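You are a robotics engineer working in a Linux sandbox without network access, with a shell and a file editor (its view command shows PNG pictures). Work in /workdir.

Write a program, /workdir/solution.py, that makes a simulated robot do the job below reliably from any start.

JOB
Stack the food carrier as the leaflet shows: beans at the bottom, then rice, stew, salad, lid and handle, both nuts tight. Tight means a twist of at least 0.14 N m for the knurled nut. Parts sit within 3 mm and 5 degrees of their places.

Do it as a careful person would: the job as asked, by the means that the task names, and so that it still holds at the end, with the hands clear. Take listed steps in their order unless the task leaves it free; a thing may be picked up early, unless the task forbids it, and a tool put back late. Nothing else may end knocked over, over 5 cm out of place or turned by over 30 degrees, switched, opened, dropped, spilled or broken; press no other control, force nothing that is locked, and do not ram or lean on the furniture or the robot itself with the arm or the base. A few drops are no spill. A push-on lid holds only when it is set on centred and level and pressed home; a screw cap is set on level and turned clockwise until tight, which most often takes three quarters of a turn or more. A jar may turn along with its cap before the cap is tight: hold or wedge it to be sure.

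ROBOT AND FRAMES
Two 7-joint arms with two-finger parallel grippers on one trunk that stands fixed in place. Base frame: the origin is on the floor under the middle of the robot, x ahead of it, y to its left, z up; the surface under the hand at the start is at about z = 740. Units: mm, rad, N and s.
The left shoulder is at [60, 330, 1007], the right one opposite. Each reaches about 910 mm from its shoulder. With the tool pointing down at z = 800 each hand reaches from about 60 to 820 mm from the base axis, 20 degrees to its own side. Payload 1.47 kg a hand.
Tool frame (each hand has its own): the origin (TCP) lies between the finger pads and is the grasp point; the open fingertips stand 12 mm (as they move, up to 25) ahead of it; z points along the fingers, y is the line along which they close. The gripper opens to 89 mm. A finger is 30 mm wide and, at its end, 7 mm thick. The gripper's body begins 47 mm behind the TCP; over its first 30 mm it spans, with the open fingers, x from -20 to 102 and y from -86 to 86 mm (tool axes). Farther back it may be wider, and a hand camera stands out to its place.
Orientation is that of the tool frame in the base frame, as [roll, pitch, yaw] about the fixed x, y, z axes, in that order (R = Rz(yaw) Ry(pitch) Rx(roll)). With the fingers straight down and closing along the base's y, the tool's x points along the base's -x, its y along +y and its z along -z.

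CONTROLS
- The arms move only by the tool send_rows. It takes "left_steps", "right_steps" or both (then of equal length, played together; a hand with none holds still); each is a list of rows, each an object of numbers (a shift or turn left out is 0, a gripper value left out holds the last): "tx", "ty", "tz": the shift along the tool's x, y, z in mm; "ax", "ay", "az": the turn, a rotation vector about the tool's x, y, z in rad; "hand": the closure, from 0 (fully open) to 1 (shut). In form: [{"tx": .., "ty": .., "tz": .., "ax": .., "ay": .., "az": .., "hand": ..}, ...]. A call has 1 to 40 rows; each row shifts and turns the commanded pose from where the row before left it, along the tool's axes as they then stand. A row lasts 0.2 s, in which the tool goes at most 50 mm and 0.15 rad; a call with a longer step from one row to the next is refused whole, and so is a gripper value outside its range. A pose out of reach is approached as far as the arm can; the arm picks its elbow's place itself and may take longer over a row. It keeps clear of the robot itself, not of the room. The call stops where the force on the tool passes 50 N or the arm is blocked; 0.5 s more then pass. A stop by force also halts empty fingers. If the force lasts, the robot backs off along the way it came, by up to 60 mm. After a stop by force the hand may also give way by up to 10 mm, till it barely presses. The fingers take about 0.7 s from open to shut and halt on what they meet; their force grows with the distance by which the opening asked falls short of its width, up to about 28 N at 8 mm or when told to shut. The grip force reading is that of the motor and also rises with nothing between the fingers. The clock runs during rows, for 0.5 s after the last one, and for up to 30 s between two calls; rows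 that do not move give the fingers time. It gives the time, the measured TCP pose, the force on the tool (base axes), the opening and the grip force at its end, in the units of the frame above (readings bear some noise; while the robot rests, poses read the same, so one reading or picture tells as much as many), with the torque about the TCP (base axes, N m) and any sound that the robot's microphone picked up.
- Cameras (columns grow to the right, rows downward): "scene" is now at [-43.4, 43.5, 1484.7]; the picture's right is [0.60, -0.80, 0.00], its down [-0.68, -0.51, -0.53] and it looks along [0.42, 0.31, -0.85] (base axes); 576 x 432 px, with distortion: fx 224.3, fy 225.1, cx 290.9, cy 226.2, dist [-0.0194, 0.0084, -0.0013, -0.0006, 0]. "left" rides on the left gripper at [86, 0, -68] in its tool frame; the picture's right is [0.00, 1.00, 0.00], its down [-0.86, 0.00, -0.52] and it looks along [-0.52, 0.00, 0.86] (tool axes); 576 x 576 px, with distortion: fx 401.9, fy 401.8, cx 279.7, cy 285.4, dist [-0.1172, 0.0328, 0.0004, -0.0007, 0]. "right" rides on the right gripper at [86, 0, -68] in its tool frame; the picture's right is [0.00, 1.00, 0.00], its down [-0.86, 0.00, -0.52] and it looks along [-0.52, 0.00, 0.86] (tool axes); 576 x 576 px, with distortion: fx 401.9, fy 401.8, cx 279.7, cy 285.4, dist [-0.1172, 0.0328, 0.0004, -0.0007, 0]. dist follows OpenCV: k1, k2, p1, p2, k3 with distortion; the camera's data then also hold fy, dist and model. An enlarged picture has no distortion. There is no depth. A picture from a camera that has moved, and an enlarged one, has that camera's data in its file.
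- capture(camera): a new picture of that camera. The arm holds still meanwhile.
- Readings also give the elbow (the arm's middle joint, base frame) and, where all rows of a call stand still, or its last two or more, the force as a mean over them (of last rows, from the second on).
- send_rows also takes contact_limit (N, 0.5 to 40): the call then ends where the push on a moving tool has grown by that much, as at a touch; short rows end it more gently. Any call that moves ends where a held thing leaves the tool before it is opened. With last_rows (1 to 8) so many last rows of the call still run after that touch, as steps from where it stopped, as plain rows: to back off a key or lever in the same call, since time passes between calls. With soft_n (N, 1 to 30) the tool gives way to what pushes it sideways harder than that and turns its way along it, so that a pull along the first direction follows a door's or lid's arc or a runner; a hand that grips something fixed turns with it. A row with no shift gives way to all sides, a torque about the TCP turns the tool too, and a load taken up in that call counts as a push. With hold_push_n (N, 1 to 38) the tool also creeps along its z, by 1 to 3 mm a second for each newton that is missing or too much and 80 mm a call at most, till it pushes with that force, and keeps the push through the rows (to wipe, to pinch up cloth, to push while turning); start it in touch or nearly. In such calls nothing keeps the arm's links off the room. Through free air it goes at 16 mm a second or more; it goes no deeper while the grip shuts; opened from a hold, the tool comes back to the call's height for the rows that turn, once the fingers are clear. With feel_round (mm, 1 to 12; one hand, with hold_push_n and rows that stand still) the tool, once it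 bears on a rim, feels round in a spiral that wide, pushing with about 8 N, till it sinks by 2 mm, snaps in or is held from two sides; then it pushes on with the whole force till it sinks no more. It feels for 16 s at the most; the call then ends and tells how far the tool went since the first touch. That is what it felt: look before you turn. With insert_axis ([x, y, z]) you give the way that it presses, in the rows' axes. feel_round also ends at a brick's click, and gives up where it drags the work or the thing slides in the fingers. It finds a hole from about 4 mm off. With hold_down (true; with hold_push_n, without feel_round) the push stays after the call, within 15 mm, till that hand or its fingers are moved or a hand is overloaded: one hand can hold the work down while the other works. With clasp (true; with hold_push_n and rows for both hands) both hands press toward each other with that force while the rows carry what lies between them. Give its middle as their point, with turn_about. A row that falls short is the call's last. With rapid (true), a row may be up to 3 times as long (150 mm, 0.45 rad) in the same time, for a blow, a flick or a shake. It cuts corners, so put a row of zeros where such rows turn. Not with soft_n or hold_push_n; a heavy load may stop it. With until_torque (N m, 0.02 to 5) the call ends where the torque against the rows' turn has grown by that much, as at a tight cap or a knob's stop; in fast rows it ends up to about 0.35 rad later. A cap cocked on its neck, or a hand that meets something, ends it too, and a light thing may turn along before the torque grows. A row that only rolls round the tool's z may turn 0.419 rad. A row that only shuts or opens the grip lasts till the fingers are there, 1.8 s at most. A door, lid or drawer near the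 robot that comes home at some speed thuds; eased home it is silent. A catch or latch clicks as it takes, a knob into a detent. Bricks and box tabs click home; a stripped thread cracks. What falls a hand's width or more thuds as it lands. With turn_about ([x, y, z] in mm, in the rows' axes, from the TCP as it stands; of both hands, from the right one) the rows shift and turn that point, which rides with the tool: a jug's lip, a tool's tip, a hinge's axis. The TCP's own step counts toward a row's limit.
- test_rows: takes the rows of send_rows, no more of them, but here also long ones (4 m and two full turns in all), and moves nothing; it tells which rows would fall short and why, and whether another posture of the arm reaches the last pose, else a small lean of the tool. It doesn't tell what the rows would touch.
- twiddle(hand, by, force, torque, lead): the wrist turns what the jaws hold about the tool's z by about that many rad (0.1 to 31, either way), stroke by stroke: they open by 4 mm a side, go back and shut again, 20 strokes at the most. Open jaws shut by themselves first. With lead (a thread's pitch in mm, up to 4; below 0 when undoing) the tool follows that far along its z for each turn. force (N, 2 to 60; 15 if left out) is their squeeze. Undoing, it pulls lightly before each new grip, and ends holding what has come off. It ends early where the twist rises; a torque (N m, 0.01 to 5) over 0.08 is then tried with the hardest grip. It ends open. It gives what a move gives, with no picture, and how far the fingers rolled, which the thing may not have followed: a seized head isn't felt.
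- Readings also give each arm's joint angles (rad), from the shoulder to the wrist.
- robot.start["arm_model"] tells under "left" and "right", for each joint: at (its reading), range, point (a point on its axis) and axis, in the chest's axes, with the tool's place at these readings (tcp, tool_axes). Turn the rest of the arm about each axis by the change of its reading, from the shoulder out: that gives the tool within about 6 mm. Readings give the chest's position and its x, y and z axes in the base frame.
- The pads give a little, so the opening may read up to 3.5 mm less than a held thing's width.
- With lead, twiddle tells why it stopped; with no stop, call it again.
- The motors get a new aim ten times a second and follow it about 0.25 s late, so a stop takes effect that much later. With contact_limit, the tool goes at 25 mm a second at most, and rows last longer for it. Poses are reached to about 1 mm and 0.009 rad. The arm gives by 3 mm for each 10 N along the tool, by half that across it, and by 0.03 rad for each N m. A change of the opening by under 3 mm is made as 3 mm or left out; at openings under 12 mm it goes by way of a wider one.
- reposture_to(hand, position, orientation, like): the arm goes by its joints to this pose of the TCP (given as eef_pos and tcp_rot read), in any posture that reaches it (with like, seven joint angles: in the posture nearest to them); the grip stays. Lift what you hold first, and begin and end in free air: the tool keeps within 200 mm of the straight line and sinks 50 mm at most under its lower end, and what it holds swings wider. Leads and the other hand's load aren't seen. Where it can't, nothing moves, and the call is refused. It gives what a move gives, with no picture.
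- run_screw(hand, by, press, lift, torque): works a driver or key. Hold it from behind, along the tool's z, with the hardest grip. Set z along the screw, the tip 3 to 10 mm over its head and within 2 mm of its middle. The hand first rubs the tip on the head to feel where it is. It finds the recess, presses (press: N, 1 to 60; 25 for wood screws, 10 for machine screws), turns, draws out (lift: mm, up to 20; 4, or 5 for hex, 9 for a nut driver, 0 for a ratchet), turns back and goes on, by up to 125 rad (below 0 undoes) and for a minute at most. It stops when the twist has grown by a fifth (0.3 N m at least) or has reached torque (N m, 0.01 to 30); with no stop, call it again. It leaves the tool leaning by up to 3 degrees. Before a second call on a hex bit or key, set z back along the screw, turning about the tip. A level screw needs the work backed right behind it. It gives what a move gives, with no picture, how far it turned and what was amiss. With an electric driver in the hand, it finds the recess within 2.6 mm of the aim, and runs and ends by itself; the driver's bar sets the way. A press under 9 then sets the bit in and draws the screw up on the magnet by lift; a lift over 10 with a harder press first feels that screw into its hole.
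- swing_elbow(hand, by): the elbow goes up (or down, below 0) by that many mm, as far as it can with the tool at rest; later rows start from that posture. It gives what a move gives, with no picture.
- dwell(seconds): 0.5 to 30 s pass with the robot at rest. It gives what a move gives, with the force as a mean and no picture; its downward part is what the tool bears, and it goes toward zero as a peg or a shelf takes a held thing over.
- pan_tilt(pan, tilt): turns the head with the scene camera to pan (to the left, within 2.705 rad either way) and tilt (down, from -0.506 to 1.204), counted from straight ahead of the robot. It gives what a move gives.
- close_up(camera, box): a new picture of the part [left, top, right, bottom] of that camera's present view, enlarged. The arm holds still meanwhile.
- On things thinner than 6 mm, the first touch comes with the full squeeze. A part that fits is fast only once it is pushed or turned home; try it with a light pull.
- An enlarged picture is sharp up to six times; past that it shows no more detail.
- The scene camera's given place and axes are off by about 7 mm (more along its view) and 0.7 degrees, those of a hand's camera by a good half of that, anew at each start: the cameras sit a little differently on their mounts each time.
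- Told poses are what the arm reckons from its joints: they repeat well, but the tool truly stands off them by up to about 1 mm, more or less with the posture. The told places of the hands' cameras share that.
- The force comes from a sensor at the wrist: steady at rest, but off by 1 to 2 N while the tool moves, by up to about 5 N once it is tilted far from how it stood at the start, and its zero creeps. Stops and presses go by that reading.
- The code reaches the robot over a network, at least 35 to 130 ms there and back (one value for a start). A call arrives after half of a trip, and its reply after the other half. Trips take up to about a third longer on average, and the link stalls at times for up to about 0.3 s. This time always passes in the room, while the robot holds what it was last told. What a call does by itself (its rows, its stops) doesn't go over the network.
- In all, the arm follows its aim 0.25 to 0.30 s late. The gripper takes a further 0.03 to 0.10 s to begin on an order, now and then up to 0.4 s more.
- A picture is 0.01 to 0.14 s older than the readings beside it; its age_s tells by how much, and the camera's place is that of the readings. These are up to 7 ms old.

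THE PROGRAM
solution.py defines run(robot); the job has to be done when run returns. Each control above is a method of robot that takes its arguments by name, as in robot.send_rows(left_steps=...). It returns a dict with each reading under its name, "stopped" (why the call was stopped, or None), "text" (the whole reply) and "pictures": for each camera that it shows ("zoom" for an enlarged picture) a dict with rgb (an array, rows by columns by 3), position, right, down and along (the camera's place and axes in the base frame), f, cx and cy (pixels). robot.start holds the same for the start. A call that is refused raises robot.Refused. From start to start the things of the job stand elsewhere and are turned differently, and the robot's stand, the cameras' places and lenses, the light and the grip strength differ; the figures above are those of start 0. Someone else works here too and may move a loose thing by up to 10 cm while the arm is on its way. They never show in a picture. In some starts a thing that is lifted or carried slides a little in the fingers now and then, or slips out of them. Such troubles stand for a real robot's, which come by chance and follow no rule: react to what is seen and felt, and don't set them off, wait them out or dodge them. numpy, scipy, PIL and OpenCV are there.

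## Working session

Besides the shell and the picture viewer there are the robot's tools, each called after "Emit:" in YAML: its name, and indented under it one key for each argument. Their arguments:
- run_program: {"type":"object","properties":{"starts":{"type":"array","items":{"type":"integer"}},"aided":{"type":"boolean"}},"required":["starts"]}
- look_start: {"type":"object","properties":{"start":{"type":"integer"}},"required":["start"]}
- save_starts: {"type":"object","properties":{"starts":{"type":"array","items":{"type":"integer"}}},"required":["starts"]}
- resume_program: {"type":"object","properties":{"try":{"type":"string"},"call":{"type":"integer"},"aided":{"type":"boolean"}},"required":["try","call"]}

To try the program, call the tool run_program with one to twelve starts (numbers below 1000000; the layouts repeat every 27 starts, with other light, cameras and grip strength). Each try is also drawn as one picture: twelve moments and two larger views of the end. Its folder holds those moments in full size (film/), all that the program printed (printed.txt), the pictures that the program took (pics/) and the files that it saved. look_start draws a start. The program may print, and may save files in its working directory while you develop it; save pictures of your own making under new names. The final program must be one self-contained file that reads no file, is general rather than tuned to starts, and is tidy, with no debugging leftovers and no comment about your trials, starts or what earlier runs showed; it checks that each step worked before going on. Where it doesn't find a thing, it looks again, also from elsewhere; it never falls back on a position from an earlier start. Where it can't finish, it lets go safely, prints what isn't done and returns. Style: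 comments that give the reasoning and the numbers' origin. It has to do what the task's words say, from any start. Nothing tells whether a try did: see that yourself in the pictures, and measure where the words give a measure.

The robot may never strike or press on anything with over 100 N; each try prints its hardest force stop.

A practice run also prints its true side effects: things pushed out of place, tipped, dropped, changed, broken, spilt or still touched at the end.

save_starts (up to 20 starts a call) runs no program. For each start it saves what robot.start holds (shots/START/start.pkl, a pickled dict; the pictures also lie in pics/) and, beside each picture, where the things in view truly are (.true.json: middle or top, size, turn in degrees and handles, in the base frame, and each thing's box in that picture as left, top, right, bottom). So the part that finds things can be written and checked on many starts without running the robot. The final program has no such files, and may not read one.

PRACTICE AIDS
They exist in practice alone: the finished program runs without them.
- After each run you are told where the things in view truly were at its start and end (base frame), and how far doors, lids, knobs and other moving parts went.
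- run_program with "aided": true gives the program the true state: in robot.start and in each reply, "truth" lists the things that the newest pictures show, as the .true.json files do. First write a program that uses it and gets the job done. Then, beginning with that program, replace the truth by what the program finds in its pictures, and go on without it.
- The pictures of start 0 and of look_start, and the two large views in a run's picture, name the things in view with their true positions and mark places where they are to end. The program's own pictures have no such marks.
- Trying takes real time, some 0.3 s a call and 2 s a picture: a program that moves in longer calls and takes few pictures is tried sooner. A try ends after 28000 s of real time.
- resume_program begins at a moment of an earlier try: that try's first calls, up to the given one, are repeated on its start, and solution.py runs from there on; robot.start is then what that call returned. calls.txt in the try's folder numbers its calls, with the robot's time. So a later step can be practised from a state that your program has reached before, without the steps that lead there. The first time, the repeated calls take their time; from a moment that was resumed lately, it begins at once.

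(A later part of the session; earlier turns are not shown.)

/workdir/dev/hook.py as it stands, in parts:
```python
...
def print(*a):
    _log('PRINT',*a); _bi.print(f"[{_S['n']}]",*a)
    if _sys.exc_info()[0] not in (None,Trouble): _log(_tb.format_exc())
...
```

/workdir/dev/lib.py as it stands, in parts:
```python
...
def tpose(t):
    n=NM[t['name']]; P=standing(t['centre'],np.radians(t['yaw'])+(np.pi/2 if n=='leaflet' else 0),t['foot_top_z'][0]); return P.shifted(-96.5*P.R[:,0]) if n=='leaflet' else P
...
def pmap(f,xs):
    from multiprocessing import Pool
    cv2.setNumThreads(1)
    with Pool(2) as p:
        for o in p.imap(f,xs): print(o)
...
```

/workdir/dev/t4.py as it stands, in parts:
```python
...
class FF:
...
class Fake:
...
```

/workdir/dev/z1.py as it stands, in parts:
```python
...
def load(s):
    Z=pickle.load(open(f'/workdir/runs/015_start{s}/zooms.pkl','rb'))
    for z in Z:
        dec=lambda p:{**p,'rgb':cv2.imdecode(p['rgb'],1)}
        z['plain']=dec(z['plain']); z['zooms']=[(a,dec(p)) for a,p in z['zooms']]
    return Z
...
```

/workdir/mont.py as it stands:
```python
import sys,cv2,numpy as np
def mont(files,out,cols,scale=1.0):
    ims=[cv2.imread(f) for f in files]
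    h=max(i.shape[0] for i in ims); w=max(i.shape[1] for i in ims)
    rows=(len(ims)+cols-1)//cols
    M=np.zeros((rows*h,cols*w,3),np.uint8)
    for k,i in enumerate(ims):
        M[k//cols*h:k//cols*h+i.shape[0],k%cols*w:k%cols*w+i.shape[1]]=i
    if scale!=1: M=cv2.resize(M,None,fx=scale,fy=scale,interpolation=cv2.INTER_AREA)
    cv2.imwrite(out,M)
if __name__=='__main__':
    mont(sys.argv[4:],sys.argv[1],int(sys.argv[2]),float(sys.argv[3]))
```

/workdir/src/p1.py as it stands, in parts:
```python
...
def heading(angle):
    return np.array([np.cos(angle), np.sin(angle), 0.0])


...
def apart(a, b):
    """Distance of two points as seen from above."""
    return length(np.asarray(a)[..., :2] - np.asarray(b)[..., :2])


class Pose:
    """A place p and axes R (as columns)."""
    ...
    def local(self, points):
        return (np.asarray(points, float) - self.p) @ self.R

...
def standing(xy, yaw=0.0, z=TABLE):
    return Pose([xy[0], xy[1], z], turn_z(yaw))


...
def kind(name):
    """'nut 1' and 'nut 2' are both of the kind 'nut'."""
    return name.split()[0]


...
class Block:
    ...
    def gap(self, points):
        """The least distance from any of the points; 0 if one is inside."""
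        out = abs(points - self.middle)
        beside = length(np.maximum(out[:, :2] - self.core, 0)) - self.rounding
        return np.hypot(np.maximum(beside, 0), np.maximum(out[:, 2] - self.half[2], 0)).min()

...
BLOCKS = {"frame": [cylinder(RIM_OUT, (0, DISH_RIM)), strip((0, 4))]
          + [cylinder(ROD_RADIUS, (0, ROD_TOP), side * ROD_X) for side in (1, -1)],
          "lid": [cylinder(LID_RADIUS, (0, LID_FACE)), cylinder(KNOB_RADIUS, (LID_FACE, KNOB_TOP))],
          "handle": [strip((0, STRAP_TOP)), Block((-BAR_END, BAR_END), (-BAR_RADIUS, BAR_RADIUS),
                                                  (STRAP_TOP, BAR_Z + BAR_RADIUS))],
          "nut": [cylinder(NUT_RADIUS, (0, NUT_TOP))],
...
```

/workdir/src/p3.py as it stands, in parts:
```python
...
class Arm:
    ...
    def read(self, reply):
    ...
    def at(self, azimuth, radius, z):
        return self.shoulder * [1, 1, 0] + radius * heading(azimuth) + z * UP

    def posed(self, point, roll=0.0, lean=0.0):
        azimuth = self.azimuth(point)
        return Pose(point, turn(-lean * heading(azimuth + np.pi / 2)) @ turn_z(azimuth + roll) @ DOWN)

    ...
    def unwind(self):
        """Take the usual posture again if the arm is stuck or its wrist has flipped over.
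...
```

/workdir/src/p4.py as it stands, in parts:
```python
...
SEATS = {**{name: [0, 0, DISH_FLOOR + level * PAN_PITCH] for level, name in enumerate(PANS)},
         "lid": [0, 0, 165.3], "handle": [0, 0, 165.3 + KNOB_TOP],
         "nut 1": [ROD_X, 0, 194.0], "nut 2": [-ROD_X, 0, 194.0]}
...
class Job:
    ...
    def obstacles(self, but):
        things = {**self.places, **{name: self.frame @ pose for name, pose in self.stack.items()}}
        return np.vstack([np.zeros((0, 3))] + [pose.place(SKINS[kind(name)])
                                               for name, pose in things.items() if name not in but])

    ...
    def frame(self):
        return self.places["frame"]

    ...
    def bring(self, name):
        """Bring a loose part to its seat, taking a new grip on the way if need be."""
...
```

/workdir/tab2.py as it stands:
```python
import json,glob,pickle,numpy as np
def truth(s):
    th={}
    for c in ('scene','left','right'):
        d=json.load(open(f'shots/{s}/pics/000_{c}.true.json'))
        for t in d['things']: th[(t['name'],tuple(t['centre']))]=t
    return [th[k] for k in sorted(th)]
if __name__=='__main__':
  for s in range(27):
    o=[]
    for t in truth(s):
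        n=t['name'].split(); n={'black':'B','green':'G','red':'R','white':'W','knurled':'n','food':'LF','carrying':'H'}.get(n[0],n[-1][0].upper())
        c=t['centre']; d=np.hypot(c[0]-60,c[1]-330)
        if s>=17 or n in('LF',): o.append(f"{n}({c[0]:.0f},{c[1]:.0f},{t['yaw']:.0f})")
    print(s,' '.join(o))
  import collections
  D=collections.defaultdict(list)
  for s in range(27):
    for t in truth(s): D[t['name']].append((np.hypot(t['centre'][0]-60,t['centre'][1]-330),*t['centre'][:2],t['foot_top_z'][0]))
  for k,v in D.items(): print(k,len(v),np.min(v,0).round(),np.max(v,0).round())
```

Emit:
run_program:
  starts: [69,70,71,72,73,74,75,76,77]
  aided: true

```text
start 69: the program ran to its end; ended at 595 s after 417 calls; force stops 0; side effects: none; picture: runs/024_start69/film.png
truly, at the start (base frame, mm): carrier frame middle [664.0, 437.0, 843.0], turned 66.0 degrees; black bean pan middle [565.0, 199.0, 763.0], turned -84.0 degrees; white rice pan middle [709.0, 651.0, 763.0], turned -89.0 degrees; red stew pan middle [525.0, 644.0, 763.0], turned -92.0 degrees; green salad pan middle [710.0, 215.0, 763.0], turned -90.0 degrees; carrier lid middle [561.0, 841.0, 751.0], turned 39.0 degrees; carrying handle middle [531.0, 401.0, 764.0], turned -93.0 degrees; knurled nut middle [571.0, 71.0, 748.0], turned 95.0 degrees; knurled nut middle [637.0, 0.0, 748.0], turned 29.0 degrees
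truly, at the end (base frame, mm): carrier frame middle [664.0, 436.0, 843.0], turned 65.0 degrees; black bean pan middle [665.0, 435.0, 768.0], turned -115.0 degrees; white rice pan middle [665.0, 435.0, 808.0], turned -115.0 degrees; red stew pan middle [665.0, 436.0, 848.0], turned -115.0 degrees; green salad pan middle [665.0, 435.0, 888.0], turned -115.0 degrees; carrier lid middle [666.0, 436.0, 917.0], turned 3.0 degrees; carrying handle middle [665.0, 437.0, 952.0], turned -115.0 degrees; knurled nut middle [634.0, 371.0, 942.0], turned 126.0 degrees; knurled nut middle [694.0, 502.0, 942.0], turned 74.0 degrees
[417] The carrier is stacked and both nuts are tight.

start 70: the program ran to its end; ended at 754 s after 515 calls; force stops 0; side effects: none; picture: runs/024_start70/film.png
truly, at the start (base frame, mm): carrier frame middle [624.0, 423.0, 843.0], turned 10.0 degrees; black bean pan middle [507.0, 233.0, 763.0], turned -83.0 degrees; white rice pan middle [667.0, 634.0, 763.0], turned -91.0 degrees; red stew pan middle [500.0, 799.0, 763.0], turned 65.0 degrees; green salad pan middle [663.0, 206.0, 763.0], turned -87.0 degrees; carrier lid middle [713.0, 891.0, 751.0], turned 80.0 degrees; carrying handle middle [473.0, 496.0, 764.0], turned -75.0 degrees; knurled nut middle [523.0, 79.0, 748.0], turned 12.0 degrees; knurled nut middle [806.0, 12.0, 748.0], turned 61.0 degrees
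truly, at the end (base frame, mm): carrier frame middle [625.0, 423.0, 843.0], turned 9.0 degrees; black bean pan middle [625.0, 423.0, 768.0], turned 9.0 degrees; white rice pan middle [624.0, 422.0, 808.0], turned -170.0 degrees; red stew pan middle [624.0, 422.0, 848.0], turned 9.0 degrees; green salad pan middle [625.0, 423.0, 888.0], turned 9.0 degrees; carrier lid middle [625.0, 422.0, 916.0], turned 44.0 degrees; carrying handle middle [625.0, 422.0, 952.0], turned -172.0 degrees; knurled nut middle [696.0, 434.0, 942.0], turned 50.0 degrees; knurled nut middle [554.0, 412.0, 942.0], turned 93.0 degrees
[86] stew: the stew isn't where it was
[132] salad: stopped in row 9 (left hand): the held thing left the tool
[152] salad: the salad has slid in the fingers
[202] lid: the arm doesn't get to its aim
[515] The carrier is stacked and both nuts are tight.

start 71: the program ran to its end; ended at 653 s after 450 calls; force stops 0; side effects: none; picture: runs/024_start71/film.png
truly, at the start (base frame, mm): carrier frame middle [522.0, 489.0, 843.0], turned 92.0 degrees; black bean pan middle [443.0, 274.0, 763.0], turned -87.0 degrees; white rice pan middle [610.0, 695.0, 763.0], turned -90.0 degrees; red stew pan middle [457.0, 749.0, 763.0], turned -78.0 degrees; green salad pan middle [587.0, 249.0, 763.0], turned 96.0 degrees; carrier lid middle [657.0, 925.0, 751.0], turned -168.0 degrees; carrying handle middle [398.0, 516.0, 764.0], turned -96.0 degrees; knurled nut middle [418.0, 122.0, 748.0], turned 80.0 degrees; knurled nut middle [606.0, 56.0, 748.0], turned 112.0 degrees
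truly, at the end (base frame, mm): carrier frame middle [522.0, 488.0, 843.0], turned 92.0 degrees; black bean pan middle [522.0, 488.0, 768.0], turned -88.0 degrees; white rice pan middle [522.0, 488.0, 808.0], turned 92.0 degrees; red stew pan middle [523.0, 489.0, 848.0], turned -88.0 degrees; green salad pan middle [523.0, 488.0, 888.0], turned 92.0 degrees; carrier lid middle [523.0, 488.0, 916.0], turned -148.0 degrees; carrying handle middle [522.0, 489.0, 952.0], turned -87.0 degrees; knurled nut middle [524.0, 416.0, 942.0], turned 121.0 degrees; knurled nut middle [519.0, 560.0, 942.0], turned 165.0 degrees
[53] rice: the rice isn't where it was
[450] The carrier is stacked and both nuts are tight.

start 72: the program ran to its end; ended at 640 s after 444 calls; force stops 0; side effects: none; picture: runs/024_start72/film.png
truly, at the start (base frame, mm): carrier frame middle [711.0, 398.0, 843.0], turned -90.0 degrees; black bean pan middle [530.0, 131.0, 763.0], turned -111.0 degrees; white rice pan middle [707.0, 602.0, 763.0], turned -88.0 degrees; red stew pan middle [538.0, 578.0, 763.0], turned -82.0 degrees; green salad pan middle [697.0, 136.0, 763.0], turned -86.0 degrees; carrier lid middle [659.0, 827.0, 751.0], turned -142.0 degrees; carrying handle middle [571.0, 376.0, 764.0], turned -120.0 degrees; knurled nut middle [511.0, -68.0, 748.0], turned -53.0 degrees; knurled nut middle [752.0, -15.0, 748.0], turned -97.0 degrees
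truly, at the end (base frame, mm): carrier frame middle [711.0, 398.0, 843.0], turned -91.0 degrees; black bean pan middle [711.0, 400.0, 768.0], turned -91.0 degrees; white rice pan middle [712.0, 398.0, 808.0], turned -91.0 degrees; red stew pan middle [711.0, 399.0, 848.0], turned -91.0 degrees; green salad pan middle [711.0, 398.0, 888.0], turned -90.0 degrees; carrier lid middle [711.0, 399.0, 916.0], turned 138.0 degrees; carrying handle middle [711.0, 399.0, 952.0], turned -90.0 degrees; knurled nut middle [710.0, 326.0, 942.0], turned -13.0 degrees; knurled nut middle [712.0, 470.0, 942.0], turned 31.0 degrees
[444] The carrier is stacked and both nuts are tight.

start 73: the program ran to its end; ended at 700 s after 486 calls; force stops 0; side effects: none; picture: runs/024_start73/film.png
truly, at the start (base frame, mm): carrier frame middle [695.0, 331.0, 843.0], turned -57.0 degrees; black bean pan middle [573.0, 65.0, 763.0], turned -89.0 degrees; white rice pan middle [724.0, 539.0, 763.0], turned -89.0 degrees; red stew pan middle [535.0, 665.0, 763.0], turned 46.0 degrees; green salad pan middle [714.0, 107.0, 763.0], turned -84.0 degrees; carrier lid middle [800.0, 759.0, 751.0], turned 35.0 degrees; carrying handle middle [540.0, 396.0, 764.0], turned -103.0 degrees; knurled nut middle [659.0, -66.0, 748.0], turned 153.0 degrees; knurled nut middle [814.0, -58.0, 748.0], turned 133.0 degrees
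truly, at the end (base frame, mm): carrier frame middle [691.0, 332.0, 843.0], turned -57.0 degrees; black bean pan middle [689.0, 332.0, 768.0], turned -57.0 degrees; white rice pan middle [691.0, 332.0, 808.0], turned -57.0 degrees; red stew pan middle [690.0, 332.0, 848.0], turned -57.0 degrees; green salad pan middle [691.0, 332.0, 888.0], turned -58.0 degrees; carrier lid middle [690.0, 332.0, 916.0], turned 5.0 degrees; carrying handle middle [691.0, 332.0, 952.0], turned 124.0 degrees; knurled nut middle [730.0, 272.0, 942.0], turned 164.0 degrees; knurled nut middle [652.0, 393.0, 942.0], turned 167.0 degrees
truly, parts that move: can flattener lever turns from 0 (shut) to 78 (open) degrees: -0 at the start, -0 to -0 on the way, -0 at the end
[352] nut 2: the nut isn't where it was
[486] The carrier is stacked and both nuts are tight.

start 74: the program ran to its end; ended at 602 s after 431 calls; force stops 0; side effects: none; picture: runs/024_start74/film.png
truly, at the start (base frame, mm): carrier frame middle [648.0, 413.0, 843.0], turned 108.0 degrees; black bean pan middle [484.0, 190.0, 763.0], turned 2.0 degrees; white rice pan middle [659.0, 624.0, 763.0], turned -76.0 degrees; red stew pan middle [496.0, 694.0, 763.0], turned -91.0 degrees; green salad pan middle [648.0, 189.0, 763.0], turned -90.0 degrees; carrier lid middle [700.0, 823.0, 751.0], turned -23.0 degrees; carrying handle middle [453.0, 481.0, 764.0], turned -94.0 degrees; knurled nut middle [643.0, 66.0, 748.0], turned 169.0 degrees; knurled nut middle [677.0, -15.0, 748.0], turned -19.0 degrees
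truly, at the end (base frame, mm): carrier frame middle [648.0, 412.0, 843.0], turned 108.0 degrees; black bean pan middle [649.0, 413.0, 768.0], turned 108.0 degrees; white rice pan middle [648.0, 413.0, 808.0], turned -72.0 degrees; red stew pan middle [649.0, 413.0, 848.0], turned -72.0 degrees; green salad pan middle [649.0, 412.0, 888.0], turned -72.0 degrees; carrier lid middle [649.0, 412.0, 916.0], turned -6.0 degrees; carrying handle middle [649.0, 413.0, 952.0], turned 108.0 degrees; knurled nut middle [626.0, 481.0, 942.0], turned -151.0 degrees; knurled nut middle [670.0, 344.0, 942.0], turned 12.0 degrees
[431] The carrier is stacked and both nuts are tight.

start 75: the program ran to its end; ended at 684 s after 472 calls; force stops 0; side effects: none; picture: runs/024_start75/film.png
truly, at the start (base frame, mm): carrier frame middle [534.0, 539.0, 843.0], turned 23.0 degrees; black bean pan middle [377.0, 306.0, 763.0], turned 1.0 degrees; white rice pan middle [565.0, 778.0, 763.0], turned -83.0 degrees; red stew pan middle [366.0, 797.0, 763.0], turned -138.0 degrees; green salad pan middle [549.0, 263.0, 763.0], turned -95.0 degrees; carrier lid middle [506.0, 991.0, 751.0], turned 63.0 degrees; carrying handle middle [365.0, 524.0, 764.0], turned -98.0 degrees; knurled nut middle [406.0, 216.0, 748.0], turned 95.0 degrees; knurled nut middle [654.0, 92.0, 748.0], turned 16.0 degrees; food carrier leaflet middle [762.0, 544.0, 873.0], turned -89.0 degrees
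truly, at the end (base frame, mm): carrier frame middle [533.0, 538.0, 843.0], turned 23.0 degrees; black bean pan middle [532.0, 538.0, 768.0], turned 23.0 degrees; white rice pan middle [534.0, 538.0, 808.0], turned -157.0 degrees; red stew pan middle [533.0, 539.0, 848.0], turned -157.0 degrees; green salad pan middle [533.0, 538.0, 888.0], turned 23.0 degrees; carrier lid middle [532.0, 538.0, 916.0], turned 30.0 degrees; carrying handle middle [532.0, 538.0, 952.0], turned -158.0 degrees; knurled nut middle [467.0, 510.0, 942.0], turned 128.0 degrees; knurled nut middle [599.0, 566.0, 942.0], turned 61.0 degrees; food carrier leaflet middle [762.0, 544.0, 873.0], turned -89.0 degrees
[22] beans: the beans isn't where it was
[40] beans: the beans has slid in the fingers
[472] The carrier is stacked and both nuts are tight.

start 76: the program ran to its end; ended at 647 s after 450 calls; force stops 0; side effects: none; picture: runs/024_start76/film.png
truly, at the start (base frame, mm): carrier frame middle [698.0, 370.0, 843.0], turned -83.0 degrees; black bean pan middle [526.0, 148.0, 763.0], turned -67.0 degrees; white rice pan middle [701.0, 596.0, 763.0], turned -107.0 degrees; red stew pan middle [506.0, 607.0, 763.0], turned -93.0 degrees; green salad pan middle [706.0, 168.0, 763.0], turned -95.0 degrees; carrier lid middle [613.0, 811.0, 751.0], turned -155.0 degrees; carrying handle middle [544.0, 387.0, 764.0], turned 120.0 degrees; knurled nut middle [641.0, -70.0, 748.0], turned 96.0 degrees; knurled nut middle [550.0, -14.0, 748.0], turned 105.0 degrees
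truly, at the end (base frame, mm): carrier frame middle [698.0, 369.0, 843.0], turned -83.0 degrees; black bean pan middle [698.0, 369.0, 768.0], turned -83.0 degrees; white rice pan middle [699.0, 369.0, 808.0], turned -83.0 degrees; red stew pan middle [698.0, 368.0, 848.0], turned -83.0 degrees; green salad pan middle [698.0, 368.0, 888.0], turned -83.0 degrees; carrier lid middle [698.0, 368.0, 916.0], turned -142.0 degrees; carrying handle middle [697.0, 369.0, 952.0], turned 98.0 degrees; knurled nut middle [706.0, 298.0, 942.0], turned 128.0 degrees; knurled nut middle [689.0, 441.0, 942.0], turned 145.0 degrees
[55] rice: the rice isn't where it was
[99] stew: stopped in row 6 (left hand): the held thing left the tool
[450] The carrier is stacked and both nuts are tight.

start 77: the program ran to its end; ended at 618 s after 451 calls; force stops 0; side effects: none; picture: runs/024_start77/film.png
truly, at the start (base frame, mm): carrier frame middle [703.0, 391.0, 843.0], turned 92.0 degrees; black bean pan middle [548.0, 114.0, 763.0], turned 104.0 degrees; white rice pan middle [716.0, 614.0, 763.0], turned -82.0 degrees; red stew pan middle [510.0, 583.0, 763.0], turned 131.0 degrees; green salad pan middle [720.0, 201.0, 763.0], turned -90.0 degrees; carrier lid middle [746.0, 847.0, 751.0], turned -27.0 degrees; carrying handle middle [539.0, 375.0, 764.0], turned -85.0 degrees; knurled nut middle [659.0, -72.0, 748.0], turned -57.0 degrees; knurled nut middle [681.0, 30.0, 748.0], turned -84.0 degrees
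truly, at the end (base frame, mm): carrier frame middle [702.0, 391.0, 843.0], turned 90.0 degrees; black bean pan middle [704.0, 391.0, 768.0], turned 90.0 degrees; white rice pan middle [702.0, 392.0, 808.0], turned -89.0 degrees; red stew pan middle [703.0, 391.0, 848.0], turned 90.0 degrees; green salad pan middle [702.0, 391.0, 888.0], turned -90.0 degrees; carrier lid middle [703.0, 390.0, 916.0], turned -8.0 degrees; carrying handle middle [703.0, 391.0, 952.0], turned -90.0 degrees; knurled nut middle [702.0, 319.0, 942.0], turned -24.0 degrees; knurled nut middle [702.0, 463.0, 942.0], turned -47.0 degrees
[451] The carrier is stacked and both nuts are tight.
```

```bash
cd /workdir; python3 dev/sum.py 024; grep -v "truth\|>> \(search\|let_go\)" runs/024_start70/log.txt | sed 's/F \[.*\] w/w/' | cut -c1-150 | awk -F'[][ ]+' '$2>=190 && $2<=216'; for s in 70:stew:86 71:rice:53 73:nut:352 75:beans:22 76:rice:55; do IFS=: read a b c <<<$s; echo $s $(grep truth runs/024_start$a/log.txt | awk -F'[][ ]+' -v c=$c '$2<=c+1' | grep -o "$b([^)]*)" | uniq | tail -4); done
```

```text
69: be[p1 l1 t0 q.76 r.78 z-.2] ri[p1 l1 t0 q.74 r.80 z.2] st[p1 l1 t1 q.81 r.82 z.1] sa[p1 l1 t0 q.76 r.82 z.3] li[p1 l4 t0 q.82 r.83 z.3] ha[p1 l1 t1 q.73 r.74 z-.2] nu1[p1 l1 t0 q.89 r.80 s10 .32] nu2[p1 l1 t0 q.87 r.80 s10 .36] [417   595]
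70: be[p1 l1 t1 q.74 r.78 z.5] ri[p1 l2 t2 q.74 r.85 z.5] st[p2 l1 t1 q.79 r.80 z.5] sa[p3 l3 t0 q.73 r.81 z.3] li[p3 l1 t0 q.80 r.83 z.2] ha[p1 l1 t0 q.78 r.78 z-.3] nu1[p1 l1 t0 q.86 r.82 s9 .37] nu2[p2 l1 t0 q.80 r.75 s9 .29] [515   754]
71: be[p1 l1 t1 q.85 r.85 z-.6] ri[p2 l2 t1 q.79 r.83 z-.4] st[p1 l2 t1 q.85 r.85 z-.1] sa[p1 l1 t0 q.87 r.80 z.1] li[p2 l1 t0 q.92 r.83 z-.3] ha[p1 l3 t1 q.75 r.80 z-.3] nu1[p1 l3 t1 q.80 r.80 s10 .34] nu2[p1 l1 t1 q.82 r.88 s10 .25] [450   653]
72: be[p1 l1 t0 q.87 r.81 z-.4] ri[p1 l1 t0 q.89 r.81 z-.2] st[p1 l1 t1 q.89 r.83 z-.0] sa[p1 l1 t0 q.84 r.86 z.1] li[p2 l1 t0 q.90 r.88 z-.1] ha[p1 l1 t1 q.83 r.85 z-.2] nu1[p2 l2 t0 q.77 r.88 s10 .31] nu2[p1 l1 t0 q.82 r.91 s10 .34] [444   640]
73: be[p1 l1 t0 q.83 r.81 z.1] ri[p1 l1 t1 q.80 r.88 z.0] st[p1 l1 t0 q.76 r.88 z.1] sa[p1 l1 t0 q.75 r.89 z.2] li[p2 l1 t0 q.92 r.84 z.1] ha[p1 l1 t0 q.82 r.84 z-.4] nu1[p2 l1 t0 q.89 r.80 s10 .33] nu2[p4 l1 t0 q.83 r.81 s10 .29] [486   700]
74: be[p1 l2 t1 q.83 r.82 z-.4] ri[p1 l1 t0 q.83 r.80 z-.2] st[p1 l1 t0 q.80 r.80 z.1] sa[p1 l1 t0 q.83 r.83 z-.1] li[p2 l1 t0 q.86 r.80 z.1] ha[p1 l1 t0 q.78 r.86 z-2.2] nu1[p1 l1 t0 q.80 r.80 s10 .32] nu2[p1 l1 t0 q.84 r.89 s10 .32] [431   602]
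75: be[p3 l1 t0 q.73 r.73 z-.0] ri[p1 l4 t1 q.71 r.77 z.3] st[p1 l4 t1 q.73 r.75 z.2] sa[p1 l3 t0 q.78 r.77 z.5] li[p2 l1 t0 q.74 r.73 z.5] ha[p1 l1 t1 q.75 r.82 z-.7] nu1[p1 l1 t0 q.87 r.84 s10 .32] nu2[p1 l2 t0 q.81 r.83 s10 .32] [472   684]
76: be[p1 l3 t0 q.75 r.89 z-.4] ri[p2 l1 t1 q.82 r.75 z-.2] st[p2 l2 t0 q.83 r.83 z.0] sa[p1 l1 t0 q.78 r.83 z.1] li[p2 l1 t0 q.88 r.80 z-.1] ha[p1 l1 t0 q.82 r.80 z-.5] nu1[p1 l1 t0 q.77 r.75 s10 .35] nu2[p1 l1 t0 q.73 r.95 s10 .33] [450   647]
77: be[p1 l1 t0 q.80 r.72 z-.7] ri[p1 l2 t2 q.86 r.77 z-.2] st[p1 l1 t0 q.79 r.77 z-.1] sa[p1 l1 t0 q.82 r.81 z.0] li[p2 l1 t0 q.83 r.78 z-.2] ha[p1 l2 t1 q.86 r.91 z-.8] nu1[p1 l1 t0 q.87 r.84 s10 .36] nu2[p2 l1 t0 q.89 r.83 s11 .34] [451   618]
[190   300] send_rows 1  [650.7, 373.3, 919.1] J7 -0.07 J56 [0.887, 1.407] w 26.9 
[191   301] send_rows 4  [650.3, 373.3, 950.4] J7 -0.051 J56 [0.855, 1.468] w 26.9 
[191   301] >> inspect salad
[191   301] >> measure_rods
[192   305] send_rows 17  [620.4, 447.4, 1010.1] J7 -1.934 J56 [0.527, 1.429] w 26.9 
[193   305]    fit measure_rods  q0.87 s1.00 at [625.1 423.  740. ] yaw10.1 tilt0.0 d [0.2 0.3 0. ] [0.  0.  0.6] ov233
[194   305]    fit find_tip  q0.84 s1.00 at [696.  434.8 946. ] yaw0.0 tilt0.0 d [ 0.  -0.9  0. ] [0. 0. 0.] ov234
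[195   305]    fit find_tip  q0.78 s1.00 at [554. 411. 946.] yaw0.0 tilt0.0 d [-0.3  0.6  0. ] [0. 0. 0.] ov235
[195   305]    fit find_tip  q0.32 s1.00 at [558.7 411.6 946. ] yaw0.0 tilt0.0 d [-0.1  1.2  0. ] [0. 0. 0.] ov236
[195   305]    fit find_tip  q0.80 s1.00 at [554. 411. 946.] yaw0.0 tilt0.0 d [-2.5 -3.3  0. ] [0. 0. 0.] ov237
[195   305]    fit find_tip  q0.82 s1.00 at [554. 411. 946.] yaw0.0 tilt0.0 d [ 2.  -3.3  0. ] [0. 0. 0.] ov238
[195   305]    frame True [625.  422.9 740. ] 9.5
[195   305]    fit inspect salad q0.86 s1.00 at [625.1 422.8 865.3] yaw10.2 tilt0.4 d [ 0.1 -0.1  0.3] [-0.3  0.2  0.7] ov239
[195   305] << inspect True
[195   305]    rel [ 0.07 -0.1   0.28] 0.40495055161942
[195   305] << assemble True
[195   305] >> assemble lid
[195   305] >> pick lid
[196   309] send_rows 18  [660.8, 702.0, 997.9] J7 -1.271 J56 [1.656, 1.602] w 62.1 
[197   311] dwell 0 {'seconds': 1.0} [660.7, 701.6, 998.0] J7 -1.272 J56 [1.656, 1.602] w 62.1 
[198   312] send_rows 10  [661.9, 705.5, 997.8] J7 -1.26 J56 [1.665, 1.59] w 62.1 
[199   313] dwell 0 {'seconds': 1.0} [661.7, 705.7, 998.0] J7 -1.26 J56 [1.665, 1.59] w 62.1 
[200   314] send_rows 10  [662.8, 709.2, 998.1] J7 -1.251 J56 [1.672, 1.573] w 62.1 
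[201   316] dwell 0 {'seconds': 1.0} [662.8, 709.3, 998.2] J7 -1.251 J56 [1.672, 1.573] w 62.1 
[202   317] send_rows 10  [663.1, 712.4, 998.0] J7 -1.236 J56 [1.677, 1.553] w 62.1 
[202   317] PRINT lid: the arm doesn't get to its aim
[202   317] >> inspect lid
[202   317] >> measure_rods
[203   318] send_rows 5  [663.6, 711.6, 1002.5] J7 -1.229 J56 [1.672, 1.559] w 62.1 
[204   322] reposture_to 0 {'hand': 'left', 'position': [431.74483934288907, 565.068152854002, 1120.0], 'like': [-0.563615300819187, -0.3, 0, 1.6, 0, 
[205   326] send_rows 16  [621.1, 447.6, 1009.7] J7 -1.874 J56 [0.419, 1.388] w 62.1 
[206   326]    fit measure_rods  q0.87 s1.00 at [625.  423.1 740. ] yaw9.5 tilt0.0 d [0.  0.2 0. ] [ 0.  0. -0.] ov240
[207   326]    fit find_tip  q0.83 s1.00 at [696.1 435.  946. ] yaw0.0 tilt0.0 d [0.1 0.1 0. ] [0. 0. 0.] ov241
[208   326]    fit find_tip  q0.89 s1.00 at [553.8 411.3 946. ] yaw0.0 tilt0.0 d [-0.2  0.1  0. ] [0. 0. 0.] ov242
[208   326]    frame True [624.95 423.18 740.  ] 9.5
[208   326] << inspect False
[208   326] >> pick lid
[209   331] send_rows 18  [686.4, 868.2, 990.1] J7 -0.527 J56 [1.239, 0.703] w 62.1 
[210   331]    fit refresh leaflet q0.00 s0.00 at [624.9 423.2 740. ] yaw9.5 tilt0.0 d [0. 0. 0.] [0. 0. 0.] ov243
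[211   333] send_rows 6  [686.1, 868.5, 808.0] J7 -0.728 J56 [1.45, 0.428] w 62.1 
[212   333]    fit pick lid q0.90 s0.85 at [713.2 890.8 740.8] yaw0.3 tilt0.0 d [-0.2 -0.4  0.8] [0. 0. 0.] ov244
[213   334] send_rows 2  [691.3, 871.9, 802.0] J7 -0.689 J56 [1.433, 0.433] w 62.1 
[214   336] send_rows 7 {'contact_limit': 4.0} [707.9, 886.5, 780.7] J7 -0.506 J56 [1.342, 0.466] w 62.1 
[215   337] send_rows 1  [707.9, 886.0, 780.5] J7 -0.51 J56 [1.346, 0.463] w 62.1 
[216   339] send_rows 1  [707.9, 886.0, 780.5] J7 -0.51 J56 [1.346, 0.463] w 41.7 
[216   339] >> carry
70:stew:86 stew(500,799,740,y65,t0) stew(540,769,740,y67,t0)
71:rice:53 rice(610,695,740,y-90,t0) rice(574,652,740,y-87,t0)
73:nut:352 nut(671,174,740,y172,t0) nut(651,394,934,y167,t0) nut(733,204,740,y-155,t0) nut(651,394,934,y167,t0)
75:beans:22 beans(377,306,740,y1,t0) beans(409,362,740,y0,t0)
76:rice:55 rice(701,596,740,y-107,t0) rice(668,668,740,y-106,t0)
```

```bash
cd /workdir; python3 - <<'E'
import json,glob,numpy as np,cv2
NM={'black bean pan','white rice pan','red stew pan','green salad pan','carrier frame','carrier lid','carrying handle','knurled nut'}
for n in range(27):
    T={}
    for f in glob.glob(f'shots/{n}/**/*.true.json',recursive=True):
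        d=json.load(open(f)); d=d if isinstance(d,list) else d.get('things',d)
        for t in d: T[(t['name'],tuple(np.round(t.get('centre',[0,0,0]))))]=t
    P=np.float32([t['centre'][:2] for t in T.values() if t['name'] in NM]); H=cv2.convexHull(P)
    o=[]
    for t in T.values():
        if t['name'] in NM or 'leaflet' in t['name'] or 'centre' not in t: continue
        c=np.array(t['centre']); s=t.get('size',[0,0,0]); d=-cv2.pointPolygonTest(H,c[:2].tolist(),True)-max(s[:2])/2
        if d<200: o.append(f"{t['name']}({c[0]:.0f},{c[1]:.0f}) top{t['foot_top_z'][1]:.0f} d{d:.0f}")
    if o: print(n,'; '.join(o))
E
```

```text
(no output)
```

```bash
cd /workdir; ls shots/19 shots/19/pics | head -20; python3 - <<'E'
import json,glob,numpy as np,cv2,re
NM={'black bean pan','white rice pan','red stew pan','green salad pan','carrier frame','carrier lid','carrying handle','knurled nut'}
for n in range(27):
    T={}
    for f in glob.glob(f'shots/{n}/**/*.true.json',recursive=True):
        d=json.load(open(f)); d=d if isinstance(d,list) else d.get('things',d)
        for t in d: T[(t['name'],tuple(np.round(t.get('centre',[0,0,0]))))]=t
    o=[f"{t['name']}{np.round(t.get('centre',0))}" for t in T.values() if t['name'] not in NM and 'leaflet' not in t['name']]
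    if o: print(n,len(T),'; '.join(o)[:230])
for s in range(69,78):
    L=open(f'runs/024_start{s}/log.txt').read()
    o=[]
    for m in re.finditer(r'J56 \[(.*?), (.*?)\][^\n]*\n(?:[^\n]*(?:truth|fit)[^\n]*\n)*[^\n]*frame True',L): o.append(round(float(m[1]),1))
    J=np.array(re.findall(r'J56 \[(.*?), (.*?)\]',L),float)
    print(s,o,'max|J5|',abs(J[:,0]).max(),'minJ6',J[:,1].min(),L.count('reposture'))
E
```

```text
shots/19:
pics
start.pkl

shots/19/pics:
000_left.json
000_left.png
000_left.true.json
000_right.json
000_right.png
000_right.true.json
000_scene.json
000_scene.png
000_scene.true.json
69 [-0.1, -0.1, -0.1, -0.1, -0.2, -0.2, -0.3, -0.3, -0.3, -0.2] max|J5| 0.611 minJ6 0.3 0
70 [-0.1, -0.2, -0.2, -0.2, -0.3, -0.3, -0.5, 0.5, 0.4, 0.1, 0.0, -0.0, 0.0, 0.1] max|J5| 2.196 minJ6 -0.222 2
71 [-0.0, 0.0, -0.0, 0.0, 0.0, 0.0, -0.0, 0.1, 0.2, 0.1, 0.2] max|J5| 0.906 minJ6 -0.572 0
72 [0.0, -0.0, -0.0, -0.1, -0.1, -0.3, -0.2, -0.0, -0.0, -0.0] max|J5| 0.632 minJ6 0.232 0
73 [-0.1, -0.1, -0.1, -0.1, -0.1, -0.1, -0.0, -0.2, -0.1, -0.1, -0.2] max|J5| 0.845 minJ6 -0.443 0
74 [-0.1, -0.1, -0.1, -0.0, -0.0, 0.0, 0.0, 0.0, 0.0, 0.0] max|J5| 0.241 minJ6 -0.066 0
75 [0.0, 0.0, 0.0, 0.1, 0.0, 0.0, 0.1, 0.1, 0.1, 0.1, 0.1, 0.2] max|J5| 0.52 minJ6 -0.007 0
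76 [-0.0, -0.0, -0.0, -0.1, -0.1, -0.1, -0.2, -0.2, -0.1, -0.1, -0.1, -0.1] max|J5| 0.464 minJ6 0.379 0
77 [-0.1, -0.0, -0.0, 0.0, 0.0, 0.1, 0.1, 0.1, 0.1, 0.1] max|J5| 0.419 minJ6 -0.454 0
```

```bash
cd /workdir; python3 mont.py pics/m.png 3 1.0 shots/{19,3,8,16,21,25}/pics/000_scene.png
```

```text
(no output)
```

View /workdir/pics/m.png

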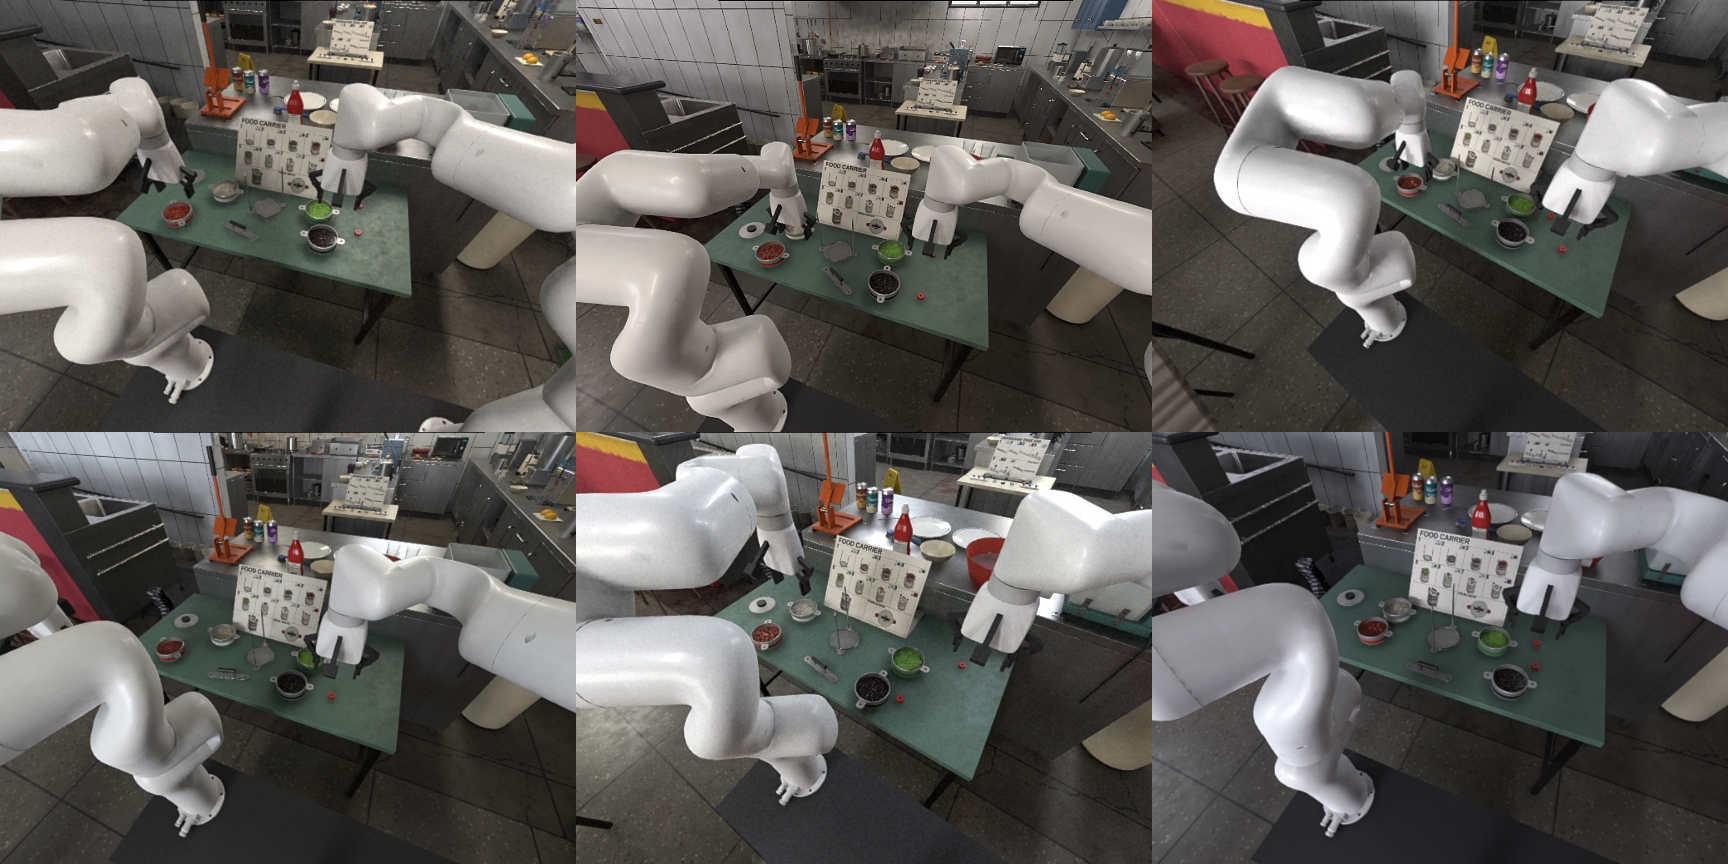

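```bash
cd /workdir
cat dev/t4.py dev/lib.py; cat dev/t10.py
```

```text
exec(open('/workdir/dev/lib.py').read())
from tab2 import truth
os.chdir('/workdir')
class FF:
    def confirms(s,*a): return True
class Fake:
    def __init__(s,st): s.start=st
def follow(s,poses,opening=None,**k):
    global LOG
    rows=s.rows(poses)
    assert max(np.hypot(np.hypot(r['ax'],r['ay']),r['az']) for r in rows)<.15 and max(length([r['tx'],r['ty'],r['tz']]) for r in rows)<50
    LOG['slack']=min(LOG['slack'],min(s.slack(p) for p in poses)); LOG['t']+=.2*len(poses)+.6
    s.aim=s.pose=poses[-1]; s.last_joint=s.attitude(s.aim)[0]; LOG['roll']=max(LOG['roll'],max(abs(s.attitude(p)[0]) for p in poses))
    if opening is not None: s.opening=opening if opening else GRIPS[kind(LOG['name'])][0]
    return False
Arm.follow=follow
Job.look=lambda s:None; Job.refresh=lambda s,v:None
def fit(views,outline,guess,spread): return Fit(guess,1,1)
_fs=Job.free_spot
def fs(s):
    r=_fs(s); t=r@s.in_hand.inverse(); a=s.arm
    LOG['c']=f"({apart(r.p,s.frame.p):.0f},g{s.clearance([t.raised(b) for b in range(0,221,55)]):.0f},w{s.clearance(a.between(a.aim.raised(16),t.raised(16),24)):.0f})"; return r
Job.free_spot=fs
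Job.screw=lambda s,n:None
Job.inspect=lambda s,n:(s.measure_rods(),n in s.stack)[1]
Job.find_tip=lambda s,v,p:p
shows_nut=lambda v,p:False
_sd=Job.set_down
def sd(s):
    n=s.held; _sd(s); s.places[n]=s.spot; LOG['c']+='+'
Job.set_down=sd
def work(s,seed=None):
    global LOG
    LOG=dict(slack=99,t=0,roll=0)
    st=pickle.load(open(f'shots/{s}/start.pkl','rb')); j=Job(Fake(st)); j.finder=FF(); T=truth(s)
    if s==0: T=T+[dict(name='carrier lid',centre=[650,900,0],yaw=0,foot_top_z=[740])]
    for t in T:
        if t['name'] in NM:
            n=NM[t['name']]; j.places[n if n!='nut' else f'nut {1+("nut 1" in j.places)}']=tpose(t)
    j.places.pop('leaflet',0); j.ground=cv2.convexHull(np.float32([p.p[:2] for p in j.places.values()]))
    j.places['leaflet']=standing([max(j.frame.p[0]+95,min(j.places['rice'].p[0],j.places['salad'].p[0])+75),j.frame.p[1]])
    a=j.arm; a.aim=a.pose=a.posed(a.at(.1,580,1120)); a.last_joint=0; o=f'{s}:'; f0=j.frame.p; t0=time.time()
    for name in SEATS:
        LOG['name']=name; j.last_seen=None; o+=' '+name[:2]
        if not j.assemble(name): o+=' FAIL'; break
        o+=LOG.pop('c','')
    j.withdraw()
    return o+f" moved{apart(f0,j.frame.p):.0f} slack{LOG['slack']:.0f} roll{LOG['roll']:.1f} t{LOG['t']:.0f} cpu{time.time()-t0:.0f}"
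if __name__=='__main__': pmap(work,range(27))
import sys,pickle,time,glob,os; sys.path.insert(0,'/workdir')
exec(''.join(open(f).read() for f in sorted(glob.glob('/workdir/src/p*.py'))))
np.set_printoptions(suppress=True,precision=2,linewidth=170)
NM={'black bean pan':'beans','white rice pan':'rice','red stew pan':'stew','green salad pan':'salad','carrier frame':'frame','carrier lid':'lid','carrying handle':'handle','knurled nut':'nut','food carrier leaflet':'leaflet'}
def tpose(t):
    n=NM[t['name']]; P=standing(t['centre'],np.radians(t['yaw'])+(np.pi/2 if n=='leaflet' else 0),t['foot_top_z'][0]); return P.shifted(-96.5*P.R[:,0]) if n=='leaflet' else P
def survey(s,run='010'):
    d=pickle.load(open(f'/workdir/runs/{run}_start{s}/survey.pkl','rb')); m=Mount()
    V=[View(x['pic'],m,Pose(x['p'],x['R']),x['opening']) for x in d['shots']]
    return m,V,[t for t in d['truth'] if t['name'] in NM],d['shoulder']
def draw(view,items,scale=1):
    im=cv2.resize(view.rgb[...,::-1].astype(np.uint8),None,fx=scale,fy=scale,interpolation=cv2.INTER_CUBIC)
    for ol,pose in items:
        px=view.project(pose.place(ol(pose.local(view.camera.p))[:,0]))
        for (u,v),ok in zip(px,view.shows(px)):
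            if abs(u)<2000 and abs(v)<2000: cv2.circle(im,(int((u+.5)*scale),int((v+.5)*scale)),1,(0,255,255) if ok else (255,0,255),-1)
    return im
def sheet(ims,cols,name='/workdir/pics/m.png'):
    ims=list(ims)+[ims[0]*0]*(-len(ims)%cols)
    cv2.imwrite(name,np.vstack([np.hstack(ims[i:i+cols]) for i in range(0,len(ims),cols)]))
def pmap(f,xs):
    from multiprocessing import Pool
    cv2.setNumThreads(1)
    with Pool(2) as p:
        for o in p.imap(f,xs): print(o)
import re,json
def looks(run):
    """[(call, picture dict, tool, opening, truth line, following log lines)] from a run's log and pics"""
    L=open(f'/workdir/runs/{run}/log.txt').read().split('\n'); pics=sorted(glob.glob(f'/workdir/runs/{run}/pics/*_left.png'))[1:]
    calls=[int(l.split()[0]) for l in open(f'/workdir/runs/{run}/calls.txt') if 'capture' in l]
    out=[]; by={}
    for l in L:
        m=re.match(r'\[ *(\d+) ',l)
        if m: by.setdefault(int(m[1]),[]).append(l)
    for c,f in zip(calls,pics):
        w=[re.search(r' w ([\d.]+)',l) for k in range(c) for l in by.get(k,[])]; w=float([x for x in w if x][-1][1])
        out.append(dict(call=c,file=f,opening=w,lines=by.get(c,[])))
    m=[l for l in L if '] mount' in l][0]; v=re.findall(r'\[([-\d. e]+)\]',m)[1:3]
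    err=np.r_[np.array(v[0].split(),float),np.array(v[1].split(),float)/1000]
    return out,err
_s=pickle.load(open('/workdir/shots/0/start.pkl','rb')); _p=_s['pictures']['left']
TOLD=Pose(_s['left_eef_pos'],Rotation.from_euler('xyz',_s['left_tcp_rot']).as_matrix()).inverse()@Pose(_p['position'],Rotation.from_matrix(np.array([_p['right'],_p['down'],_p['along']]).T).as_matrix())
def view_of(x,err):
    pic=json.load(open(x['file'][:-3]+'json')); pic['rgb']=cv2.imread(x['file'])[...,::-1].copy()
    m=Mount(); m.told=[TOLD]*20; m.error=err; m.known=True
    cam=Pose(pic['position'],Rotation.from_matrix(np.array([pic['right'],pic['down'],pic['along']]).T).as_matrix())
    return View(pic,m,cam@TOLD.inverse(),x['opening'])
# fallen handle: planning only
__name__='x'
exec(open('/workdir/dev/t4.py').read())
__name__='__main__'
def fallen(s):
    global LOG,J
    LOG=dict(slack=99,t=0,roll=0,name='handle'); dice=np.random.default_rng(s); o=f'{s}:'
    for k in range(8):
        st=pickle.load(open(f'shots/{s}/start.pkl','rb')); j=Job(Fake(st)); j.finder=FF(); J=j; T=truth(s)
        for t in T:
            if t['name'] in NM: n=NM[t['name']]; j.places[n if n!='nut' else f'nut {1+("nut 1" in j.places)}']=tpose(t)
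        j.places.pop('leaflet',0); j.ground=cv2.convexHull(np.float32([p.p[:2] for p in j.places.values()]))
        j.places['leaflet']=standing([max(j.frame.p[0]+95,min(j.places['rice'].p[0],j.places['salad'].p[0])+75),j.frame.p[1]])
        for n in list(SEATS)[:5]: j.places.pop(n,0); j.stack[n]=Pose(SEATS[n],np.eye(3))
        h=j.places['handle']
        for _ in range(99):
            P=standing(h.p[:2]+dice.normal(size=2)*15,h.yaw+np.pi*(k%2)+dice.normal()*(.2 if k<4 else .8))@standing([0,-52],0,0)@ON_ITS_SIDE
            if min(b.gap(P.local(j.obstacles(['handle']))) for b in BLOCKS['handle'])>1: break
        j.places['handle']=P; a=j.arm; a.aim=a.pose=a.posed(a.at(.1,580,1120)); a.last_joint=0
        o+=f" r{wrap(bearing(P.R[:,2])-a.azimuth(P.p)):.1f}d{apart(P.place([0,0,BAR_Z]),j.frame.p):.0f}"
        try:
            for _ in range(3):
                g=j.pick('handle'); assert not j.carry(g); o+='ES'[j.width<9]; j.set_down(); t=np.degrees(j.spot.tilt); o+=f'>{t:.0f}'
                if t<35: break
        except Trouble as t: o+='!'+str(t)[-12:].replace(' ','_')
    return o
_f=Arm.follow
def fo(s,p,opening=None,**k):
    r=_f(s,p,opening,**k)
    if opening==0: s.opening=J.width
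    return r
Arm.follow=fo
pmap(fallen,range(1,13))
```

```bash
cd /workdir/dev; cat > t11.py <<'E'
# moved parts: planning only
__name__='x'
exec(open('/workdir/dev/t4.py').read())
__name__='__main__'
from collections import Counter
def setup(s):
    st=pickle.load(open(f'shots/{s}/start.pkl','rb')); j=Job(Fake(st)); j.finder=FF(); T=truth(s)
    if s==0: T=T+[dict(name='carrier lid',centre=[650,900,0],yaw=0,foot_top_z=[740])]
    for t in T:
        if t['name'] in NM: n=NM[t['name']]; j.places[n if n!='nut' else f'nut {1+("nut 1" in j.places)}']=tpose(t)
    j.places.pop('leaflet',0); j.ground=cv2.convexHull(np.float32([p.p[:2] for p in j.places.values()]))
    j.places['leaflet']=standing([max(j.frame.p[0]+95,min(j.places['rice'].p[0],j.places['salad'].p[0])+75),j.frame.p[1]])
    a=j.arm; a.aim=a.pose=a.posed(a.at(.1,580,1120)); a.last_joint=0
    return j
def moved(s):
    global LOG
    dice=np.random.default_rng(s); o=[]
    for name in SEATS:
        for k in range(int(sys.argv[1])):
            LOG=dict(slack=99,t=0,roll=0,name=name); j=setup(s)
            for n in list(SEATS)[:list(SEATS).index(name)]: j.places.pop(n,0); j.stack[n]=Pose(SEATS[n],np.eye(3))
            h=j.places[name]
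            for _ in range(99):
                P=standing(h.p+dice.uniform(50,100)*heading(dice.uniform(0,6.3)),h.yaw+dice.normal()*.05)
                if min(b.gap(P.local(j.obstacles([name]))) for b in BLOCKS[kind(name)])>10: break
            j.places[name]=P; r=apart(P.p,j.arm.shoulder)
            try: j.bring(name)
            except Trouble as t: o.append(f"{name[:3]}(r{r:.0f} f{apart(P.p,j.frame.p):.0f} l{(j.places['leaflet'].p-P.p)[0]:.0f} {str(t)[-5:]})")
    return f'{s}: '+' '.join(o)
if __name__=='__main__': pmap(moved,range(27))
E
time python3 t11.py 5
```

```text
0: ric(r675 f286 l156 reach) lid(r917 f534 l56 reach)
1: lid(r893 f526 l46 reach)
2: lid(r897 f521 l43 reach)
3: 
4: nut(r906 f497 l-158 reach) nut(r897 f481 l-154 reach) nut(r904 f479 l-166 reach)
5: ric(r678 f263 l131 reach) lid(r893 f441 l-25 reach) lid(r893 f478 l7 reach)
6: lid(r898 f497 l-15 reach)
7: 
8: ric(r690 f250 l97 reach)
9: 
10: ric(r782 f267 l54 reach) lid(r895 f484 l74 reach)
11: ric(r709 f282 l97 reach) lid(r898 f511 l15 reach)
12: han(r565 f103 l182 reach) nut(r748 f335 l84  seat) nut(r797 f409 l71  seat) nut(r758 f309 l59  seat) nut(r726 f308 l96  seat) nut(r773 f306 l40  seat)
13: lid(r890 f531 l50 reach) nut(r630 f396 l197  seat) nut(r633 f365 l178  seat) nut(r588 f265 l179  seat) nut(r651 f222 l102  seat) nut(r573 f316 l213  seat)
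14: ric(r776 f302 l17 reach) nut(r898 f496 l-13 reach) nut(r895 f500 l-4 reach) nut(r877 f309 l-108 reach) nut(r926 f404 l-123 reach) nut(r893 f353 l-106 reach)
15: han(r529 f104 l216 reach) han(r519 f105 l222 reach)
16: lid(r889 f552 l64 reach) han(r450 f122 l234 reach)
17: lid(r912 f514 l-50 reach)
18: ric(r790 f281 l34 reach)
19: lid(r897 f450 l-60 reach) lid(r926 f525 l-44 reach) lid(r898 f492 l-31 reach) lid(r927 f453 l-101 reach)
20: 
21: lid(r883 f511 l56 reach)
22: 
23: lid(r904 f530 l52 reach) lid(r923 f541 l36 reach)
24: ric(r679 f246 l129 reach) ric(r787 f316 l44 reach) ric(r772 f307 l57 reach) lid(r897 f414 l-38 reach) lid(r918 f523 l24 reach) lid(r883 f408 l-22 reach)
25: ric(r704 f283 l65 reach) lid(r924 f572 l-33 reach) lid(r886 f471 l-61 reach) nut(r670 f297 l123  seat) nut(r747 f372 l77  seat) nut(r672 f404 l186  seat) nut(r624 f347 l200  seat) nut(r720 f406 l132  seat)
26: han(r413 f83 l199 reach)
real	3m21.207s
user	6m35.513s
sys	0m0.847s
```

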